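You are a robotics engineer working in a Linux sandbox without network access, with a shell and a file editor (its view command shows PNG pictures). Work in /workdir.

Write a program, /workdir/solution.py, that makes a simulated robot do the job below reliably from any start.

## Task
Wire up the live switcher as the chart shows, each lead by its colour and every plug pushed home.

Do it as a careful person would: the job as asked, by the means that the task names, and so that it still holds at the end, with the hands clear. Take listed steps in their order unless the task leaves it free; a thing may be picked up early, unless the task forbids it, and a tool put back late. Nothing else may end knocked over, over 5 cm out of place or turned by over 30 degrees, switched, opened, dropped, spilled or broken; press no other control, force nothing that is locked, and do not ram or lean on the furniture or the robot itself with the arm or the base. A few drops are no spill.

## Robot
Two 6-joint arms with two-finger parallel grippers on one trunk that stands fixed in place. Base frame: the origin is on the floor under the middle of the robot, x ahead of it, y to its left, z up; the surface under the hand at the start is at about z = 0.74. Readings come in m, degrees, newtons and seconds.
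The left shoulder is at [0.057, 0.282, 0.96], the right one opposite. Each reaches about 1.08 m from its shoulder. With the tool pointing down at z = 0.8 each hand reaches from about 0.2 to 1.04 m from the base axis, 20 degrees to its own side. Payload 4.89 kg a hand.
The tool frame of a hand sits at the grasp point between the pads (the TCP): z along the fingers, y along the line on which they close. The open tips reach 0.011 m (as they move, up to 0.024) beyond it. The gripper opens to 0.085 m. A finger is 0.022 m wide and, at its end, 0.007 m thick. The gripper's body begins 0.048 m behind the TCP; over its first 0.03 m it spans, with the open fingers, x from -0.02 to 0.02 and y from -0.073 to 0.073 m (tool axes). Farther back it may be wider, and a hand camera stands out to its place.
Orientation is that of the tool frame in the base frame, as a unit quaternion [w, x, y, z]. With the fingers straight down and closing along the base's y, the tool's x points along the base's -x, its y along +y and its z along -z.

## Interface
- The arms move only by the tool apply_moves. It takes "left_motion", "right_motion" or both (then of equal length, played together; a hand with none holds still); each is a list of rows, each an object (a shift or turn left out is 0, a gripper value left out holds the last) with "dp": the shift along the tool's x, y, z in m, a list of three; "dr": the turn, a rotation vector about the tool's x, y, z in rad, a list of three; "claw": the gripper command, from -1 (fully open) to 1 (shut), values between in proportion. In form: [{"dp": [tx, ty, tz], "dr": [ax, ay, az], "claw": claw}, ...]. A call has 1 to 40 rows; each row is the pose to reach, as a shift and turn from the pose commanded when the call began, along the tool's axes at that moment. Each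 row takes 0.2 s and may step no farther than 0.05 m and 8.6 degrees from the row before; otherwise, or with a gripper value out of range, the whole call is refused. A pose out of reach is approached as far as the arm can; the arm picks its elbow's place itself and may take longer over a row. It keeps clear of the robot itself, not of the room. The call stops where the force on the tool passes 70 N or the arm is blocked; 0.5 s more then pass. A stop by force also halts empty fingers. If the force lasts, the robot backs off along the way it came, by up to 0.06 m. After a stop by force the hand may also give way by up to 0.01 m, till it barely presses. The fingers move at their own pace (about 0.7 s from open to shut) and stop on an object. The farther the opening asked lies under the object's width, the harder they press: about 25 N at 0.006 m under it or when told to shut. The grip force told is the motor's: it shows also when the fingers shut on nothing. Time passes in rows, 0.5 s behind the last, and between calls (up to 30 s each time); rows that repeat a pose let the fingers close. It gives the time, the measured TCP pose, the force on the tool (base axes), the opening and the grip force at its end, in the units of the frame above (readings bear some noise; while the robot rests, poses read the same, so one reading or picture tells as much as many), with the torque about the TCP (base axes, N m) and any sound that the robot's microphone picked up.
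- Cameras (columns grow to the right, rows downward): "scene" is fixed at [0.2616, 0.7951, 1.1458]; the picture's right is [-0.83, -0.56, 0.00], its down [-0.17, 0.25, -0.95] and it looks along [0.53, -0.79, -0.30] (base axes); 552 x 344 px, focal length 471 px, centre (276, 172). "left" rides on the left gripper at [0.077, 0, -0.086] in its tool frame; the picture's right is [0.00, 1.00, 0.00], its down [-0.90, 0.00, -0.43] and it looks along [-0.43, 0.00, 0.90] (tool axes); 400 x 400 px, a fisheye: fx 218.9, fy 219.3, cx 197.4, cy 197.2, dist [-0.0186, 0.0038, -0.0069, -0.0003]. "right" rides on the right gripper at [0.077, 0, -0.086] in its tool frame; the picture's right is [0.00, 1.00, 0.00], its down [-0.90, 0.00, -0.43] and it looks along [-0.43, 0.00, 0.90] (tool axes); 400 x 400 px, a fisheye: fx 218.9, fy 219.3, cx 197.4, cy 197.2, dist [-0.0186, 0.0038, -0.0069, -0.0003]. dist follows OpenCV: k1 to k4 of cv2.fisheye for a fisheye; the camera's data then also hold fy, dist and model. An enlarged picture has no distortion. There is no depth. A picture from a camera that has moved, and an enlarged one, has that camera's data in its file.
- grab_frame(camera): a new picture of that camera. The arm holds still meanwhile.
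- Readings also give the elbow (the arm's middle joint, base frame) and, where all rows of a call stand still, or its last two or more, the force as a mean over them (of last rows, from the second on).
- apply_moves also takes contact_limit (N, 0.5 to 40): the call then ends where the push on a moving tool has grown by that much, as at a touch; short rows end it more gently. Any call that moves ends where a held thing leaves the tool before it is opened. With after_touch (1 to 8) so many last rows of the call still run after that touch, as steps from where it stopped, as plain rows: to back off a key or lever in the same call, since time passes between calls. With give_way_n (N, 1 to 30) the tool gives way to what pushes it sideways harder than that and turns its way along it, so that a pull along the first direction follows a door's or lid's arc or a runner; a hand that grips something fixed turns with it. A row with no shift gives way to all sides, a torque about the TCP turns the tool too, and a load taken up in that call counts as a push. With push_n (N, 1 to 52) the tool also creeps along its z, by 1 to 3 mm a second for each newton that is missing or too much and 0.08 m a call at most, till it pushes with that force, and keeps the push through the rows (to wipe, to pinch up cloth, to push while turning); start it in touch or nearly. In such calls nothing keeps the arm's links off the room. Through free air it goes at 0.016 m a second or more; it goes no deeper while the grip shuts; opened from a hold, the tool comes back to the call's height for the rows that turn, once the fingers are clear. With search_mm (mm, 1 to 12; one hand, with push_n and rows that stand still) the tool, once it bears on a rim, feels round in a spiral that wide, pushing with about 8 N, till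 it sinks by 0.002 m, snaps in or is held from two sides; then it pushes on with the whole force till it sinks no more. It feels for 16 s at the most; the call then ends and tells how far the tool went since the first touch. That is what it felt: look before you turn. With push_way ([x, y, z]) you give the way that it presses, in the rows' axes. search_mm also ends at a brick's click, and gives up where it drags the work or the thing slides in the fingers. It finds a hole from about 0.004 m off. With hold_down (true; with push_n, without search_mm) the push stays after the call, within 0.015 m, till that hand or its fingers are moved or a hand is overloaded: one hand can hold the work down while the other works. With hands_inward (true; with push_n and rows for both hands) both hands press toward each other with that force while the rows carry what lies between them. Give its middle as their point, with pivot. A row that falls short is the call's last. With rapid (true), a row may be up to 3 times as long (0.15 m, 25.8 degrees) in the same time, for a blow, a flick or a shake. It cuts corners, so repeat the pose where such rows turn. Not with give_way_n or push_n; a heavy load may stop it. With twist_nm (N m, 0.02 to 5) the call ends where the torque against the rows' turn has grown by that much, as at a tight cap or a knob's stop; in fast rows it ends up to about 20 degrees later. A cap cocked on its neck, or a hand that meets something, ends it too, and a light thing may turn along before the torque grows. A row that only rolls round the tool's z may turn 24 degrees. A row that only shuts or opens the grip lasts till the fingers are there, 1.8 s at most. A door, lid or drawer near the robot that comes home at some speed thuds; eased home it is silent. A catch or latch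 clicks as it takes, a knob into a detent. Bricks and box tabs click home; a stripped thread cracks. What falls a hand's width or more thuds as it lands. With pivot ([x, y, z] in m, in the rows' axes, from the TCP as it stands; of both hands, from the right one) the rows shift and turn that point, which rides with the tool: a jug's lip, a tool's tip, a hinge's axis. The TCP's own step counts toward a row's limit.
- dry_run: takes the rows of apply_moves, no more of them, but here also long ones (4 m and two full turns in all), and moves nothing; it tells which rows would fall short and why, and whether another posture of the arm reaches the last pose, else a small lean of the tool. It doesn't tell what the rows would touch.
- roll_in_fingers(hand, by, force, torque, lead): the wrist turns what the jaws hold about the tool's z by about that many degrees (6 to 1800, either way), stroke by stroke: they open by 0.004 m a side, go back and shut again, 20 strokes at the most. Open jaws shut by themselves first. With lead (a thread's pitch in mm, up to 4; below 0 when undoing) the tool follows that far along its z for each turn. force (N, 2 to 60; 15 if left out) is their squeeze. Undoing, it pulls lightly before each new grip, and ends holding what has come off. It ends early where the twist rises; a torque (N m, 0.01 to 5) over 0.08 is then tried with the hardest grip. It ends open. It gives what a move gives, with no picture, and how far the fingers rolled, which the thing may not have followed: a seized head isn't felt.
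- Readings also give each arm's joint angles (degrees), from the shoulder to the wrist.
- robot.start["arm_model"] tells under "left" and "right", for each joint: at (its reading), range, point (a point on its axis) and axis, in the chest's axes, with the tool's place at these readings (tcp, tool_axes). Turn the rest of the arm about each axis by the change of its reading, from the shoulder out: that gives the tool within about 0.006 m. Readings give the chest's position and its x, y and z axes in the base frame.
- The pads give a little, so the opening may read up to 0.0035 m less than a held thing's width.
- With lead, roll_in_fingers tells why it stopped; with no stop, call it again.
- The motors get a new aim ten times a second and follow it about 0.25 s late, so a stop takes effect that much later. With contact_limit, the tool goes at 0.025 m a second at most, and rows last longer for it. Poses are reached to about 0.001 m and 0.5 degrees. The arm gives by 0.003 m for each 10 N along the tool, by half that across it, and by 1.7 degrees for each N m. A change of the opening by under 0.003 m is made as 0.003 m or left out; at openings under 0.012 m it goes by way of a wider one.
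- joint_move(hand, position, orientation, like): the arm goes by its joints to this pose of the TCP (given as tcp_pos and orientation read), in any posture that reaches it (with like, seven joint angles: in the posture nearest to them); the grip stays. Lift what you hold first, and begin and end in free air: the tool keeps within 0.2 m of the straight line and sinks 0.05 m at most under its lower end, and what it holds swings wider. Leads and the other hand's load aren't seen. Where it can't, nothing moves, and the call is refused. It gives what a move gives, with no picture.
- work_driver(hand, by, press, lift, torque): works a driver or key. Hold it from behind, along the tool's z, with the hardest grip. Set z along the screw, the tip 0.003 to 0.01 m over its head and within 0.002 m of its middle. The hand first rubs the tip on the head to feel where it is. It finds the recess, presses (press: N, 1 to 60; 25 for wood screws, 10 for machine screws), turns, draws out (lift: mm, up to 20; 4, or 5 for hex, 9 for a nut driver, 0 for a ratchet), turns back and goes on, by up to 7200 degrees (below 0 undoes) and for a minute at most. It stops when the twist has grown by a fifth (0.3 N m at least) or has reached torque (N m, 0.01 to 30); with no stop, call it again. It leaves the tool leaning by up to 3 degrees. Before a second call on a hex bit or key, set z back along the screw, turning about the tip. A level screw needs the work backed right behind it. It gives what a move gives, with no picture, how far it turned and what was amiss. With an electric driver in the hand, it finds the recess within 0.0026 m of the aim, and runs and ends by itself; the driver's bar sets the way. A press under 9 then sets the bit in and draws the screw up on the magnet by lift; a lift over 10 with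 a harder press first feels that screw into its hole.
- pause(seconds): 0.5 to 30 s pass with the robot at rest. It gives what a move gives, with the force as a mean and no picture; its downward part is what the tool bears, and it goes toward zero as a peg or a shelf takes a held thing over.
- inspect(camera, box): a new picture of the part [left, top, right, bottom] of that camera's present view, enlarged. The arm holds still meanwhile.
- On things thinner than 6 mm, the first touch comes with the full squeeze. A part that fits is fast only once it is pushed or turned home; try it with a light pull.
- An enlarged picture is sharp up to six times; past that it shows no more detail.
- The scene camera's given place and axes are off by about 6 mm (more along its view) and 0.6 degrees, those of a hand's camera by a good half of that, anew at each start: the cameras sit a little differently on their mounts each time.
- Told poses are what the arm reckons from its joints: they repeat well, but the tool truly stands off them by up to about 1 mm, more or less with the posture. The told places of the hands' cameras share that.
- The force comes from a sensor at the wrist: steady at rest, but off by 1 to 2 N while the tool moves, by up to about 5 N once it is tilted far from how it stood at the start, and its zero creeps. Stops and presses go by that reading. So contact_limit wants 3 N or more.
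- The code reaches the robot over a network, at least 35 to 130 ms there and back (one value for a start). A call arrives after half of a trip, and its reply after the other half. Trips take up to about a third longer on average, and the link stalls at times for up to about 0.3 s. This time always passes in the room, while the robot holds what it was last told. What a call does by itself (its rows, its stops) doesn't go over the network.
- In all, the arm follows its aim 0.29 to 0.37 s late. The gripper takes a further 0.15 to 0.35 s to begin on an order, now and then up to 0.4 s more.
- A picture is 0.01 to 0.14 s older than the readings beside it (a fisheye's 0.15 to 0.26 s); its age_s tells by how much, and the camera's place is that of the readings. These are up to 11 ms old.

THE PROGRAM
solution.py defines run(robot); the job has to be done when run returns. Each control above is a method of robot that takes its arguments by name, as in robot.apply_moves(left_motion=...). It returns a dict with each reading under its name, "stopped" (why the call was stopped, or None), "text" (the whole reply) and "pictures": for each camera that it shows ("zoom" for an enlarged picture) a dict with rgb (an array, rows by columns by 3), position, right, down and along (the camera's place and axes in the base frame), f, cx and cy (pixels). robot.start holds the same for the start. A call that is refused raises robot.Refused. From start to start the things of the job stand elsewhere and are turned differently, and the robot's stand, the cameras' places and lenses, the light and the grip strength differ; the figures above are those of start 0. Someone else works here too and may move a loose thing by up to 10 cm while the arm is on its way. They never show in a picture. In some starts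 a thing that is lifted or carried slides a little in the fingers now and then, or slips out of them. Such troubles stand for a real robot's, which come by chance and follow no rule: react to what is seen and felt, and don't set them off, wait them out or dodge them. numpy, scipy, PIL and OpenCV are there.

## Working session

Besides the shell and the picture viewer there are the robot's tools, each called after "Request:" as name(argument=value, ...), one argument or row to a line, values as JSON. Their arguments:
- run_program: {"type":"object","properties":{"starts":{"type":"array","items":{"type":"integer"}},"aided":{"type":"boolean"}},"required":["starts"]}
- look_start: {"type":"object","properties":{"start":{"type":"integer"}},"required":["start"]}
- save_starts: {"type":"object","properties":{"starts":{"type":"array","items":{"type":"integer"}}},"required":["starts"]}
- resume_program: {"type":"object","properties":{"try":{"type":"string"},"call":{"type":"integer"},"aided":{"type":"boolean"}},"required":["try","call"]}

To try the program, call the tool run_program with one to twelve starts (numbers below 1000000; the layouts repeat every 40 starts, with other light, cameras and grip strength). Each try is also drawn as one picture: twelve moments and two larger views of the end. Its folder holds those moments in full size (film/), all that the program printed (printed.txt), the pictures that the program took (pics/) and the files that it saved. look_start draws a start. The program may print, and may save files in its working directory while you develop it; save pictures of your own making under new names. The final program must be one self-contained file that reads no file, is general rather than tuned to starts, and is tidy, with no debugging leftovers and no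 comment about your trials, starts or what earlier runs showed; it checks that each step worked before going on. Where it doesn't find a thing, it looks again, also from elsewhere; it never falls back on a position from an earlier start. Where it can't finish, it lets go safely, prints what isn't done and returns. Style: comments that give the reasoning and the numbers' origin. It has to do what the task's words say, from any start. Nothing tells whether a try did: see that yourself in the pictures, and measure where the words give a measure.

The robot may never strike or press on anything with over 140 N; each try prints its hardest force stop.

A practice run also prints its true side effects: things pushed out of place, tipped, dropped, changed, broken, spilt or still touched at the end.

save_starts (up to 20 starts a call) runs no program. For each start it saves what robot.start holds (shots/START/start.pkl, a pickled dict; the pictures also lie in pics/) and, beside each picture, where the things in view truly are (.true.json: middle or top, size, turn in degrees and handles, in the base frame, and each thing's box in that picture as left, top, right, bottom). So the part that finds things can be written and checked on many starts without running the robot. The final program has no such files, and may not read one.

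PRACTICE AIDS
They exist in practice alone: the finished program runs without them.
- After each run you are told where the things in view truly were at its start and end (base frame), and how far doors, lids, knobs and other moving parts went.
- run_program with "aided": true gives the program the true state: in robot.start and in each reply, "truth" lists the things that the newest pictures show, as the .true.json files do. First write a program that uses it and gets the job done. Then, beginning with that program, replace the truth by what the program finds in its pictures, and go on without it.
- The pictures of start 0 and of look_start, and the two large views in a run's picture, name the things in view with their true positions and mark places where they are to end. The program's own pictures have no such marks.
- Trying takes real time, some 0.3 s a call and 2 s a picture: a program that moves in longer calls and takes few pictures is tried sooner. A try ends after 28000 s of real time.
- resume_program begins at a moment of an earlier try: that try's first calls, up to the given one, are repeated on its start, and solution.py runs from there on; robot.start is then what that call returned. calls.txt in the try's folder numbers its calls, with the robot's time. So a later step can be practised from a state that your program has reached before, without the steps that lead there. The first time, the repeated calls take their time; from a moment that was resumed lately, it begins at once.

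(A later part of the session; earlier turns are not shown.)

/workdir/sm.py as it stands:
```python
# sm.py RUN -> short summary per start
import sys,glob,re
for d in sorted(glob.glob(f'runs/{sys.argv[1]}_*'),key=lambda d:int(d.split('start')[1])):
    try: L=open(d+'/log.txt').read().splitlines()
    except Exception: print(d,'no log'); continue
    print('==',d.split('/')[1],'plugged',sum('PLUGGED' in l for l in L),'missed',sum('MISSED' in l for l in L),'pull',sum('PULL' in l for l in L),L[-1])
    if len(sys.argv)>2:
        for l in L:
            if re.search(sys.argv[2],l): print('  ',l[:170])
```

Request:
run_program(
  starts=[36,76,116,8,48,2008,39,79,14,26],
  aided=true,
)

```text
start 36: the program ran to its end; ended at 842 s after 456 calls; force stops 0; side effects: none; picture: runs/038_start36/film.png
truly, at the start (base frame, m): yellow lead middle [0.661, 0.021, 0.742]; yellow plug middle [0.706, 0.229, 0.746], turned -73.0 degrees; yellow plug middle [0.822, -0.105, 0.746], turned -62.0 degrees; green lead middle [0.713, 0.092, 0.743]; green plug middle [0.781, 0.203, 0.747], turned -85.0 degrees; green plug middle [0.798, -0.006, 0.747], turned -85.0 degrees; blue lead middle [0.656, -0.268, 0.743]; blue plug middle [0.757, -0.075, 0.746], turned -91.0 degrees; blue plug middle [0.752, -0.465, 0.746], turned -91.0 degrees; orange lead middle [0.75, -0.338, 0.743]; orange plug middle [0.784, -0.219, 0.745], turned -74.0 degrees; orange plug middle [0.843, -0.42, 0.745], turned -74.0 degrees; monitor middle [0.965, -0.427, 0.842], turned -94.0 degrees; recorder middle [0.969, -0.275, 0.775], turned -90.0 degrees
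truly, at the end (base frame, m): yellow lead middle [0.771, 0.088, 0.758]; yellow plug middle [0.882, 0.265, 0.781], turned -89.0 degrees; yellow plug middle [0.884, -0.091, 0.78], turned -90.0 degrees; green lead middle [0.796, 0.073, 0.77]; green plug middle [0.893, 0.121, 0.78], turned -87.0 degrees; green plug middle [0.895, 0.034, 0.78], turned -90.0 degrees; blue lead middle [0.754, -0.271, 0.758]; blue plug middle [0.884, -0.133, 0.78], turned -90.0 degrees; blue plug middle [0.88, -0.421, 0.78], turned -94.0 degrees; orange lead middle [0.798, -0.223, 0.768]; orange plug middle [0.884, -0.175, 0.78], turned -91.0 degrees; orange plug middle [0.884, -0.275, 0.78], turned -90.0 degrees; desk microphone middle [0.968, 0.125, 0.872], turned -87.0 degrees; remote camera middle [0.968, 0.267, 0.817], turned -89.0 degrees; recorder middle [0.97, -0.275, 0.775], turned -90.0 degrees; monitor middle [0.966, -0.427, 0.842], turned -94.0 degrees
once more, as the blue plug sits so that the hand would meet a device
done: every plug is home

start 76: the program ran to its end; ended at 661 s after 365 calls; force stops 0; side effects: none; picture: runs/038_start76/film.png
truly, at the start (base frame, m): yellow lead middle [0.661, 0.021, 0.742]; yellow plug middle [0.706, 0.229, 0.746], turned -73.0 degrees; yellow plug middle [0.822, -0.105, 0.746], turned -62.0 degrees; green lead middle [0.713, 0.092, 0.743]; green plug middle [0.781, 0.203, 0.747], turned -85.0 degrees; green plug middle [0.798, -0.006, 0.747], turned -85.0 degrees; blue lead middle [0.656, -0.268, 0.743]; blue plug middle [0.757, -0.075, 0.746], turned -91.0 degrees; blue plug middle [0.752, -0.465, 0.746], turned -91.0 degrees; orange lead middle [0.75, -0.338, 0.743]; orange plug middle [0.784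, -0.219, 0.745], turned -74.0 degrees; orange plug middle [0.843, -0.42, 0.745], turned -74.0 degrees; monitor middle [0.965, -0.427, 0.842], turned -94.0 degrees; recorder middle [0.969, -0.275, 0.775], turned -90.0 degrees
truly, at the end (base frame, m): yellow lead middle [0.77, 0.088, 0.757]; yellow plug middle [0.883, 0.265, 0.78], turned -89.0 degrees; yellow plug middle [0.884, -0.091, 0.78], turned -90.0 degrees; green lead middle [0.795, 0.07, 0.771]; green plug middle [0.891, 0.118, 0.78], turned -86.0 degrees; green plug middle [0.895, 0.035, 0.78], turned -90.0 degrees; blue lead middle [0.754, -0.271, 0.758]; blue plug middle [0.884, -0.133, 0.78], turned -90.0 degrees; blue plug middle [0.88, -0.421, 0.78], turned -94.0 degrees; orange lead middle [0.799, -0.223, 0.767]; orange plug middle [0.884, -0.175, 0.78], turned -91.0 degrees; orange plug middle [0.884, -0.275, 0.78], turned -90.0 degrees; desk microphone middle [0.966, 0.124, 0.872], turned -86.0 degrees; remote camera middle [0.969, 0.267, 0.817], turned -89.0 degrees; recorder middle [0.97, -0.275, 0.775], turned -90.0 degrees; monitor middle [0.965, -0.427, 0.842], turned -94.0 degrees
done: every plug is home

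start 116: the program ran to its end; ended at 662 s after 381 calls; force stops 0; side effects: none; picture: runs/038_start116/film.png
truly, at the start (base frame, m): yellow lead middle [0.661, 0.021, 0.742]; yellow plug middle [0.706, 0.229, 0.746], turned -73.0 degrees; yellow plug middle [0.822, -0.104, 0.746], turned -62.0 degrees; green lead middle [0.713, 0.092, 0.743]; green plug middle [0.781, 0.203, 0.747], turned -85.0 degrees; green plug middle [0.798, -0.006, 0.747], turned -85.0 degrees; blue lead middle [0.656, -0.268, 0.743]; blue plug middle [0.757, -0.075, 0.746], turned -91.0 degrees; blue plug middle [0.752, -0.464, 0.746], turned -91.0 degrees; orange lead middle [0.75, -0.338, 0.743]; orange plug middle [0.784, -0.218, 0.745], turned -74.0 degrees; orange plug middle [0.843, -0.42, 0.745], turned -74.0 degrees
truly, at the end (base frame, m): yellow lead middle [0.77, 0.087, 0.757]; yellow plug middle [0.883, 0.265, 0.78], turned -89.0 degrees; yellow plug middle [0.884, -0.091, 0.78], turned -90.0 degrees; green lead middle [0.796, 0.072, 0.769]; green plug middle [0.892, 0.12, 0.78], turned -86.0 degrees; green plug middle [0.895, 0.035, 0.78], turned -90.0 degrees; blue lead middle [0.754, -0.271, 0.757]; blue plug middle [0.884, -0.133, 0.78], turned -90.0 degrees; blue plug middle [0.88, -0.42, 0.78], turned -94.0 degrees; orange lead middle [0.798, -0.223, 0.768]; orange plug middle [0.884, -0.175, 0.78], turned -91.0 degrees; orange plug middle [0.884, -0.275, 0.78], turned -90.0 degrees; desk microphone middle [0.968, 0.126, 0.872], turned -86.0 degrees; remote camera middle [0.969, 0.267, 0.817], turned -89.0 degrees; recorder middle [0.97, -0.275, 0.775], turned -90.0 degrees; monitor middle [0.966, -0.427, 0.842], turned -94.0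 degrees
done: every plug is home

start 8: the program ran to its end; ended at 704 s after 383 calls; force stops 0; side effects: none; picture: runs/038_start8/film.png
truly, at the start (base frame, m): yellow lead middle [0.763, 0.217, 0.744]; yellow plug middle [0.887, 0.391, 0.746], turned -98.0 degrees; yellow plug middle [0.847, 0.024, 0.746], turned -91.0 degrees; green lead middle [0.749, 0.187, 0.745]; green plug middle [0.863, 0.237, 0.747], turned -123.0 degrees; green plug middle [0.776, 0.066, 0.747], turned -110.0 degrees; blue lead middle [0.68, -0.27, 0.743]; blue plug middle [0.812, -0.096, 0.746], turned -101.0 degrees; blue plug middle [0.741, -0.479, 0.746], turned -100.0 degrees; orange lead middle [0.74, -0.311, 0.743]; orange plug middle [0.799, -0.202, 0.745], turned -86.0 degrees; orange plug middle [0.812, -0.411, 0.745], turned -86.0 degrees; monitor middle [0.969, -0.42, 0.842], turned -90.0 degrees
truly, at the end (base frame, m): yellow lead middle [0.773, 0.085, 0.758]; yellow plug middle [0.884, 0.264, 0.78], turned -90.0 degrees; yellow plug middle [0.884, -0.091, 0.78], turned -90.0 degrees; green lead middle [0.787, 0.063, 0.769]; green plug middle [0.873, 0.117, 0.78], turned -85.0 degrees; green plug middle [0.895, 0.034, 0.78], turned -89.0 degrees; blue lead middle [0.757, -0.275, 0.758]; blue plug middle [0.884, -0.133, 0.78], turned -90.0 degrees; blue plug middle [0.884, -0.42, 0.78], turned -90.0 degrees; orange lead middle [0.798, -0.219, 0.766]; orange plug middle [0.884, -0.175, 0.78], turned -91.0 degrees; orange plug middle [0.884, -0.268, 0.779], turned -89.0 degrees; desk microphone middle [0.948, 0.123, 0.872], turned -85.0 degrees; remote camera middle [0.97, 0.265, 0.817], turned -90.0 degrees; recorder middle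 [0.97, -0.268, 0.775], turned -90.0 degrees; monitor middle [0.97, -0.42, 0.842], turned -90.0 degrees
done: every plug is home

start 48: the program ran to its end; ended at 831 s after 449 calls; force stops 0; side effects: none; picture: runs/038_start48/film.png
truly, at the start (base frame, m): yellow lead middle [0.763, 0.217, 0.744]; yellow plug middle [0.887, 0.391, 0.746], turned -98.0 degrees; yellow plug middle [0.847, 0.024, 0.746], turned -91.0 degrees; green lead middle [0.749, 0.187, 0.745]; green plug middle [0.863, 0.237, 0.747], turned -123.0 degrees; green plug middle [0.776, 0.066, 0.747], turned -110.0 degrees; blue lead middle [0.68, -0.27, 0.743]; blue plug middle [0.812, -0.096, 0.746], turned -101.0 degrees; blue plug middle [0.741, -0.479, 0.746], turned -100.0 degrees; orange lead middle [0.74, -0.311, 0.743]; orange plug middle [0.799, -0.202, 0.745], turned -86.0 degrees; orange plug middle [0.812, -0.411, 0.745], turned -86.0 degrees
truly, at the end (base frame, m): yellow lead middle [0.773, 0.084, 0.759]; yellow plug middle [0.884, 0.264, 0.78], turned -89.0 degrees; yellow plug middle [0.884, -0.091, 0.78], turned -90.0 degrees; green lead middle [0.797, 0.07, 0.762]; green plug middle [0.891, 0.119, 0.78], turned -85.0 degrees; green plug middle [0.895, 0.034, 0.78], turned -90.0 degrees; blue lead middle [0.756, -0.274, 0.757]; blue plug middle [0.884, -0.133, 0.78], turned -90.0 degrees; blue plug middle [0.883, -0.42, 0.78], turned -90.0 degrees; orange lead middle [0.797, -0.218, 0.767]; orange plug middle [0.884, -0.175, 0.78], turned -91.0 degrees; orange plug middle [0.882, -0.268, 0.78], turned -89.0 degrees; desk microphone middle [0.967, 0.126, 0.872], turned -85.0 degrees; remote camera middle [0.97, 0.265, 0.817], turned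 -90.0 degrees; recorder middle [0.968, -0.268, 0.775], turned -90.0 degrees; monitor middle [0.969, -0.42, 0.842], turned -90.0 degrees
once more, as the orange plug doesn't sit squarely between the fingers
done: every plug is home

start 2008: the program ran to its end; ended at 808 s after 454 calls; force stops 0; side effects: none; picture: runs/038_start2008/film.png
truly, at the start (base frame, m): yellow lead middle [0.763, 0.217, 0.744]; yellow plug middle [0.887, 0.391, 0.746], turned -98.0 degrees; yellow plug middle [0.847, 0.024, 0.746], turned -91.0 degrees; green lead middle [0.749, 0.187, 0.745]; green plug middle [0.863, 0.237, 0.747], turned -123.0 degrees; green plug middle [0.776, 0.066, 0.747], turned -110.0 degrees; blue lead middle [0.68, -0.27, 0.743]; blue plug middle [0.812, -0.096, 0.746], turned -101.0 degrees; blue plug middle [0.741, -0.479, 0.746], turned -100.0 degrees; orange lead middle [0.74, -0.311, 0.743]; orange plug middle [0.799, -0.202, 0.745], turned -86.0 degrees; orange plug middle [0.812, -0.411, 0.745], turned -86.0 degrees; desk microphone middle [0.938, 0.122, 0.872], turned -86.0 degrees
truly, at the end (base frame, m): yellow lead middle [0.774, 0.087, 0.758]; yellow plug middle [0.885, 0.265, 0.78], turned -90.0 degrees; yellow plug middle [0.884, -0.091, 0.78], turned -90.0 degrees; green lead middle [0.789, 0.066, 0.764]; green plug middle [0.876, 0.117, 0.78], turned -86.0 degrees; green plug middle [0.895, 0.035, 0.78], turned -90.0 degrees; blue lead middle [0.757, -0.275, 0.757]; blue plug middle [0.884, -0.133, 0.78], turned -90.0 degrees; blue plug middle [0.883, -0.421, 0.78], turned -90.0 degrees; orange lead middle [0.798, -0.218, 0.767]; orange plug middle [0.884, -0.175, 0.78], turned -91.0 degrees;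 orange plug middle [0.883, -0.268, 0.78], turned -90.0 degrees; desk microphone middle [0.952, 0.122, 0.872], turned -86.0 degrees; remote camera middle [0.971, 0.265, 0.817], turned -90.0 degrees; recorder middle [0.969, -0.268, 0.775], turned -90.0 degrees; monitor middle [0.969, -0.42, 0.842], turned -90.0 degrees
once more, as the left hand was stopped in row 2 (left hand): the force on the tool 
done: every plug is home

start 39: the program ran to its end; ended at 604 s after 334 calls; force stops 0; side effects: none; picture: runs/038_start39/film.png
truly, at the start (base frame, m): yellow lead middle [0.671, 0.304, 0.743]; yellow plug middle [0.737, 0.506, 0.746], turned -85.0 degrees; yellow plug middle [0.792, 0.124, 0.746], turned -80.0 degrees; green lead middle [0.658, 0.299, 0.747]; green plug middle [0.748, 0.384, 0.747], turned -104.0 degrees; green plug middle [0.725, 0.2, 0.747], turned -87.0 degrees; blue lead middle [0.601, -0.118, 0.742]; blue plug middle [0.737, 0.052, 0.746], turned -102.0 degrees; blue plug middle [0.656, -0.33, 0.746], turned -102.0 degrees; orange lead middle [0.68, -0.182, 0.743]; orange plug middle [0.733, -0.07, 0.745], turned -83.0 degrees; orange plug middle [0.758, -0.279, 0.745], turned -83.0 degrees; recorder middle [0.867, -0.119, 0.775], turned -92.0 degrees; monitor middle [0.919, -0.27, 0.842], turned -90.0 degrees; desk microphone middle [0.906, 0.279, 0.872], turned -84.0 degrees; remote camera middle [0.92, 0.415, 0.817], turned -90.0 degrees
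truly, at the end (base frame, m): yellow lead middle [0.724, 0.237, 0.757]; yellow plug middle [0.835, 0.414, 0.78], turned -90.0 degrees; yellow plug middle [0.834, 0.059, 0.78], turned -90.0 degrees; green lead middle [0.745, 0.221, 0.769]; green plug middle [0.84, 0.272, 0.78], turned -84.0 degrees; green plug middle [0.845, 0.184, 0.78], turned -90.0 degrees; blue lead middle [0.707, -0.125, 0.758]; blue plug middle [0.834, 0.017, 0.78], turned -90.0 degrees; blue plug middle [0.834, -0.27, 0.78], turned -90.0 degrees; orange lead middle [0.738, -0.062, 0.768]; orange plug middle [0.834, -0.025, 0.78], turned -91.0 degrees; orange plug middle [0.812, -0.118, 0.78], turned -89.0 degrees; recorder middle [0.898, -0.12, 0.775], turned -92.0 degrees; desk microphone middle [0.915, 0.28, 0.872], turned -84.0 degrees; remote camera middle [0.921, 0.415, 0.817], turned -90.0 degrees; monitor middle [0.92, -0.27, 0.842], turned -90.0 degrees
done: every plug is home

start 79: the program ran to its end; ended at 649 s after 361 calls; force stops 0; side effects: none; picture: runs/038_start79/film.png
truly, at the start (base frame, m): yellow lead middle [0.671, 0.304, 0.743]; yellow plug middle [0.737, 0.506, 0.746], turned -85.0 degrees; yellow plug middle [0.792, 0.124, 0.746], turned -80.0 degrees; green lead middle [0.658, 0.299, 0.747]; green plug middle [0.748, 0.384, 0.747], turned -104.0 degrees; green plug middle [0.725, 0.2, 0.747], turned -87.0 degrees; blue lead middle [0.601, -0.118, 0.742]; blue plug middle [0.737, 0.052, 0.746], turned -102.0 degrees; blue plug middle [0.656, -0.33, 0.746], turned -102.0 degrees; orange lead middle [0.68, -0.182, 0.743]; orange plug middle [0.733, -0.07, 0.745], turned -83.0 degrees; orange plug middle [0.758, -0.279, 0.745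], turned -83.0 degrees; recorder middle [0.867, -0.119, 0.775], turned -92.0 degrees; monitor middle [0.919, -0.27, 0.842], turned -90.0 degrees; switcher middle [0.92, 0.08, 0.78], turned -90.0 degrees
truly, at the end (base frame, m): yellow lead middle [0.723, 0.236, 0.757]; yellow plug middle [0.835, 0.414, 0.78], turned -90.0 degrees; yellow plug middle [0.834, 0.058, 0.78], turned -90.0 degrees; green lead middle [0.746, 0.222, 0.77]; green plug middle [0.842, 0.272, 0.78], turned -85.0 degrees; green plug middle [0.845, 0.184, 0.78], turned -90.0 degrees; blue lead middle [0.707, -0.125, 0.758]; blue plug middle [0.834, 0.016, 0.78], turned -90.0 degrees; blue plug middle [0.834, -0.271, 0.78], turned -90.0 degrees; orange lead middle [0.725, -0.059, 0.768]; orange plug middle [0.834, -0.025, 0.78], turned -91.0 degrees; orange plug middle [0.781, -0.121, 0.78], turned -88.0 degrees; recorder middle [0.869, -0.121, 0.775], turned -91.0 degrees; desk microphone middle [0.917, 0.279, 0.872], turned -85.0 degrees; remote camera middle [0.921, 0.414, 0.817], turned -90.0 degrees; monitor middle [0.92, -0.27, 0.842], turned -90.0 degrees
done: every plug is home

start 14: the program ran to its end; ended at 583 s after 322 calls; force stops 0; side effects: none; picture: runs/038_start14/film.png
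truly, at the start (base frame, m): yellow lead middle [0.718, 0.156, 0.743]; yellow plug middle [0.849, 0.33, 0.746], turned -100.0 degrees; yellow plug middle [0.78, -0.054, 0.746], turned -100.0 degrees; green lead middle [0.743, 0.099, 0.743]; green plug middle [0.798, 0.217, 0.747], turned -79.0 degrees; green plug middle [0.837, 0.01, 0.747], turned -79.0 degrees; blue lead middle [0.696, -0.308, 0.743]; blue plug middle [0.779, -0.106, 0.746], turned -86.0 degrees; blue plug middle [0.808, -0.495, 0.746], turned -86.0 degrees; orange lead middle [0.75, -0.287, 0.743]; orange plug middle [0.808, -0.178, 0.745], turned -86.0 degrees; orange plug middle [0.823, -0.388, 0.745], turned -86.0 degrees; monitor middle [0.956, -0.431, 0.842], turned -91.0 degrees; recorder middle [0.967, -0.273, 0.775], turned -89.0 degrees
truly, at the end (base frame, m): yellow lead middle [0.773, 0.087, 0.757]; yellow plug middle [0.884, 0.264, 0.78], turned -90.0 degrees; yellow plug middle [0.884, -0.091, 0.78], turned -90.0 degrees; green lead middle [0.781, 0.063, 0.771]; green plug middle [0.858, 0.122, 0.78], turned -86.0 degrees; green plug middle [0.895, 0.035, 0.78], turned -90.0 degrees; blue lead middle [0.752, -0.276, 0.758]; blue plug middle [0.884, -0.133, 0.78], turned -90.0 degrees; blue plug middle [0.87, -0.429, 0.78], turned -91.0 degrees; orange lead middle [0.798, -0.222, 0.768]; orange plug middle [0.884, -0.175, 0.78], turned -91.0 degrees; orange plug middle [0.884, -0.274, 0.78], turned -89.0 degrees; desk microphone middle [0.934, 0.127, 0.872], turned -86.0 degrees; monitor middle [0.956, -0.431, 0.842], turned -91.0 degrees; remote camera middle [0.97, 0.265, 0.817], turned -90.0 degrees; recorder middle [0.97, -0.273, 0.775], turned -90.0 degrees
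done: every plug is home

start 26: the program ran to its end; ended at 579 s after 329 calls; force stops 0; side effects: none; picture: runs/038_start26/film.png
truly, at the start (base frame, m): yellow lead middle [0.663, 0.228, 0.743]; yellow plug middle [0.72, 0.439, 0.746], turned -78.0 degrees; yellow plug middle [0.799, 0.057, 0.746], turned -78.0 degrees; green lead middle [0.69, 0.237, 0.743]; green plug middle [0.78, 0.331, 0.747], turned -98.0 degrees; green plug middle [0.752, 0.123, 0.747], turned -98.0 degrees; blue lead middle [0.651, -0.269, 0.743]; blue plug middle [0.742, -0.071, 0.746], turned -88.0 degrees; blue plug middle [0.754, -0.461, 0.746], turned -88.0 degrees; orange lead middle [0.725, -0.246, 0.743]; orange plug middle [0.786, -0.139, 0.745], turned -87.0 degrees; orange plug middle [0.796, -0.348, 0.745], turned -87.0 degrees; monitor middle [0.919, -0.37, 0.842], turned -90.0 degrees; recorder middle [0.882, -0.221, 0.775], turned -87.0 degrees; remote camera middle [0.918, 0.31, 0.817], turned -90.0 degrees
truly, at the end (base frame, m): yellow lead middle [0.721, 0.134, 0.757]; yellow plug middle [0.833, 0.31, 0.78], turned -90.0 degrees; yellow plug middle [0.834, -0.042, 0.78], turned -90.0 degrees; green lead middle [0.747, 0.131, 0.773]; green plug middle [0.845, 0.18, 0.78], turned -91.0 degrees; green plug middle [0.845, 0.084, 0.78], turned -90.0 degrees; blue lead middle [0.707, -0.225, 0.758]; blue plug middle [0.834, -0.083, 0.78], turned -90.0 degrees; blue plug middle [0.834, -0.37, 0.78], turned -90.0 degrees; orange lead middle [0.732, -0.167, 0.769]; orange plug middle [0.834, -0.125, 0.78], turned -91.0 degrees; orange plug middle [0.799, -0.225, 0.78], turned -87.0 degrees; recorder middle [0.885, -0.221, 0.775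], turned -87.0 degrees; remote camera middle [0.919, 0.31, 0.817], turned -90.0 degrees; desk microphone middle [0.921, 0.18, 0.872], turned -90.0 degrees; monitor middle [0.92, -0.37, 0.842], turned -90.0 degrees
done: every plug is home
```

```bash
cd /workdir && python3 sm.py 038 'SET ASIDE|PULL|TROUBLE|MISSED|STUCK|COVERED|RESEAT|DRAWN|pop' | cut -c1-200; cut -c1-230 runs/038_start36/log.txt | grep -v -E '^\S+ \S+   (touch)' | sed -n '28,75p'
```

```text
== 038_start8 plugged 9 missed 0 pull 1 [383 t=704] cpu 61
   [169 t=272]   COVERED 15.8
   [173 t=282] PULL CLEAR {'back': 0.072}
   [356 t=639] RESEAT RECORDER USB (0.8854 -0.2693 0.7796) y5.6 p0.5 r0.8 TRUE [0.884, -0.27, 0.78] y5 tilt90
== 038_start14 plugged 8 missed 0 pull 0 [322 t=583] cpu 52
== 038_start26 plugged 8 missed 0 pull 0 [329 t=579] cpu 50
== 038_start36 plugged 8 missed 0 pull 3 [456 t=842] cpu 87
   [165 t=269]   COVERED 28.8
   [169 t=280] PULL CLEAR {'back': 0.051000000000000004}
   [193 t=332] PULL CLEAR {}
   [219 t=383] PULL CLEAR {}
   [351 t=651] TROUBLE the blue plug sits so that the hand would meet a device
== 038_start39 plugged 8 missed 0 pull 0 [334 t=604] cpu 50
== 038_start48 plugged 10 missed 0 pull 1 [449 t=831] cpu 76
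   [60 t=75] TROUBLE the orange plug doesn't sit squarely between the fingers
   [215 t=351]   COVERED 11.1
   [219 t=362] PULL CLEAR {'back': 0.072}
   [413 t=740] RESEAT SWITCHER MIC (0.8859 0.0329 0.7813) y0.8 p-2.1 r-0.2 TRUE [0.895, 0.034, 0.78] y0 tilt90
   [428 t=777] RESEAT MICROPHONE OUT (0.8831 0.1171 0.7812) y5.4 p-1.4 r0.1 TRUE [0.892, 0.119, 0.78] y5 tilt90
== 038_start76 plugged 8 missed 0 pull 1 [365 t=661] cpu 64
   [166 t=265]   COVERED 29.4
   [170 t=276] PULL CLEAR {'back': 0.051000000000000004}
== 038_start79 plugged 9 missed 0 pull 0 [361 t=649] cpu 50
   [220 t=364] DRAWN BACK RECORDER USB (0.7978 -0.1183 0.7802) None
   [329 t=569] RESEAT RECORDER USB (0.7821 -0.1200 0.7794) y3.9 p0.7 r-0.2 TRUE [0.781, -0.12, 0.78] y4 tilt90
   [340 t=602] DRAWN BACK RECORDER USB (0.7990 -0.1200 0.7799) None
== 038_start116 plugged 8 missed 0 pull 1 [381 t=662] cpu 66
   [173 t=264]   COVERED 36.6
   [177 t=275] PULL CLEAR {'back': 0.051000000000000004}
== 038_start2008 plugged 9 missed 0 pull 2 [454 t=808] cpu 79
   [170 t=265] TROUBLE the left hand was stopped in row 2 (left hand): the force on the tool changed by as much as was asked
   [214 t=322]   COVERED 15.4
   [218 t=333] PULL CLEAR {'back': 0.072}
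   [244 t=384] PULL CLEAR {}
   [432 t=751] RESEAT SWITCHER MIC (0.8842 0.0352 0.7809) y0.3 p-0.3 r-0.0 TRUE [0.895, 0.034, 0.78] y0 tilt90
[132 t=206]   held 0.99 mid (0.8526 -0.0915 0.7809) y0.2 p-0.2 r-0.2 chg [-0.4 -0.1  0.5] 0deg TRUE [0.851, -0.092, 0.78] y0 tilt90
[132 t=206]   socket 0.98 (0.9045 -0.0913 0.7800) y0.0 chg [-3.4  0.1  0. ]
[134 t=208]   held 0.97 mid (0.8562 -0.0914 0.7800) y-0.2 p0.2 r0.2 chg [-0.6 -0.1  0.6] 0deg TRUE [0.855, -0.092, 0.779] y0 tilt90
[134 t=208]   socket 1.00 (0.9044 -0.0912 0.7800) y0.0 chg [-0.1  0.1  0. ]
[141 t=222]   call {'push_n': 20} [0.8804, -0.0911, 0.8018] [-18.6, -2.4, 3.2] None ['heard: snap']
[141 t=222]   PLUGGED SWITCHER CAM 2 (0.9025 -0.0912 0.7800) [10.9  0.  -0.3] 0.8deg
[155 t=242] survey y 0.709 0.233 9; o 0.843 -0.397 -15; g 0.779 0.251 28; b 0.760 -0.070 -0, 0.755 -0.466 -1
[155 t=242] CHOOSE blue SWITCHER OUT (0.7602 -0.0705 0.7456) y-0.4 p-1.0 r3.1
[162 t=266]   pinched right 2.4 above, gap 0.02 (0.7515 -0.0754 0.7677) y179.4 p15.1 r179.7
[165 t=269]   COVERED 28.8
[169 t=280] PULL CLEAR {'back': 0.051000000000000004}
[178 t=303]   pinched right 3.4 above, gap 0.0036 (0.7109 -0.0750 0.7687) y180.0 p14.9 r179.9
[193 t=332] survey y 0.710 0.233 10; o 0.843 -0.397 -15; g 0.779 0.251 28; b 0.822 -0.153 -14, 0.754 -0.468 12
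[193 t=332] CHOOSE blue SWITCHER OUT (0.8219 -0.1531 0.7457) y-14.3 p-0.6 r-0.9
[193 t=332] PULL CLEAR {}
[203 t=361]   pinched right 3.3 above, gap 0.0043 (0.7815 -0.1453 0.7686) y169.9 p15.1 r-179.9
[219 t=383] survey y 0.709 0.233 10; o 0.843 -0.397 -15; g 0.779 0.251 28; b 0.823 -0.145 -8, 0.754 -0.469 17
[219 t=383] CHOOSE blue SWITCHER OUT (0.8228 -0.1448 0.7450) y-7.5 p0.1 r-0.4
[219 t=383] PULL CLEAR {}
[229 t=412]   pinched right 2.9 above, gap 0.0043 (0.7785 -0.1405 0.7682) y170.0 p14.9 r179.9
[244 t=435] survey y 0.710 0.233 10; o 0.843 -0.397 -15; g 0.779 0.251 28; b 0.823 -0.141 -6, 0.754 -0.469 18
[244 t=435] CHOOSE blue SWITCHER OUT (0.8225 -0.1410 0.7449) y-5.9 p0.1 r-0.7
[250 t=455]   pinched right 2.0 above, gap 0.02 (0.8145 -0.1413 0.7673) y173.7 p14.9 r-179.9
[255 t=463]   held 0.97 mid (0.8516 -0.1349 0.7814) y0.7 p0.1 r0.1 chg [-1.  -0.1  0.6] 0deg TRUE [0.85, -0.135, 0.78] y1 tilt90
[255 t=463]   socket 0.97 (0.9054 -0.1333 0.7800) y0.5 chg [-2.2  1.2  0. ]
[257 t=465]   held 0.93 mid (0.8577 -0.1339 0.7802) y0.7 p-0.0 r0.1 chg [-0.9 -0.1  0.5] 0deg TRUE [0.856, -0.134, 0.779] y1 tilt90
[257 t=465]   socket 0.98 (0.9049 -0.1333 0.7800) y0.5 chg [-0.6  0.   0. ]
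[264 t=479]   call {'push_n': 20} [0.8804, -0.1329, 0.8019] [-18.3, -2.3, 0.3] None ['heard: snap']
[264 t=479]   PLUGGED SWITCHER OUT (0.9021 -0.1330 0.7800) [10.9  0.4 -0.4] 0.9deg
[276 t=493] survey y 0.710 0.233 10; o 0.843 -0.397 -15; g 0.779 0.251 28; b 0.754 -0.469 14
[276 t=493] CHOOSE orange RECORDER USB (0.8428 -0.3973 0.7446) y-14.6 p0.1 r-1.0
[283 t=512]   pinched right 2.4 above, gap 0.0167 (0.8338 -0.3948 0.7677) y165.3 p15.1 r-179.9
[287 t=524]   held 0.88 mid (0.8501 -0.2756 0.7808) y0.8 p-0.0 r0.3 chg [-0.9 -0.   0.5] 0deg TRUE [0.849, -0.276, 0.78] y1 tilt90
[287 t=524]   socket 0.96 (0.9034 -0.2754 0.7800) y0.5 chg [-2.7 -0.3  0. ]
[289 t=526]   held 0.95 mid (0.8548 -0.2757 0.7801) y0.9 p0.3 r-0.3 chg [-1.  -0.   0.6] 0deg TRUE [0.853, -0.276, 0.779] y1 tilt89
[289 t=526]   socket 1.00 (0.9035 -0.2756 0.7800) y0.5 chg [ 0.1 -0.2  0. ]
[296 t=541]   call {'push_n': 20} [0.8797, -0.2757, 0.8033] [-20.2, -0.9, 2.3] None ['heard: snap']
[296 t=541]   PLUGGED RECORDER USB (0.9021 -0.2756 0.7800) [11.8  0.  -0.1] 1.1deg
[306 t=554] survey y 0.709 0.233 10; g 0.779 0.252 28; b 0.754 -0.469 14
[306 t=554] CHOOSE green MICROPHONE OUT (0.7790 0.2516 0.7460) y28.3 p-0.9 r0.0
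[313 t=572]   pinched left 2.5 above, gap 0.014 (0.7701 0.2479 0.7678) y-151.4 p15.2 r-179.9
[318 t=584]   held 0.95 mid (0.8317 0.1151 0.7803) y3.9 p-1.1 r-0.2 chg [-1.6  0.3  0.3] 1deg TRUE [0.83, 0.115, 0.78] y4 tilt88
[318 t=584]   socket 1.00 (0.8932 0.1194 0.7800) y4.0 chg [-6.  -1.2 -0. ]
[320 t=586]   held 0.93 mid (0.8343 0.1156 0.7803) y3.9 p-0.0 r-0.1 chg [-1.8  0.4  0.4] 1deg TRUE [0.832, 0.115, 0.78] y4 tilt87
[320 t=586]   socket 1.00 (0.8929 0.1192 0.7800) y4.0 chg [-0.3 -0.2  0. ]
[327 t=601]   call {'push_n': 20} [0.8605, 0.1166, 0.8024] [-13.6, 1.2, 2.3] None []
[328 t=604]   call {'push_n': 26} [0.8777, 0.1189, 0.8019] [-11.7, 1.9, -1.5] None []
[329 t=606]   call {'push_n': 32} [0.8817, 0.1196, 0.8013] [-30.7, 4.1, 2.3] None ['heard: snap']
```

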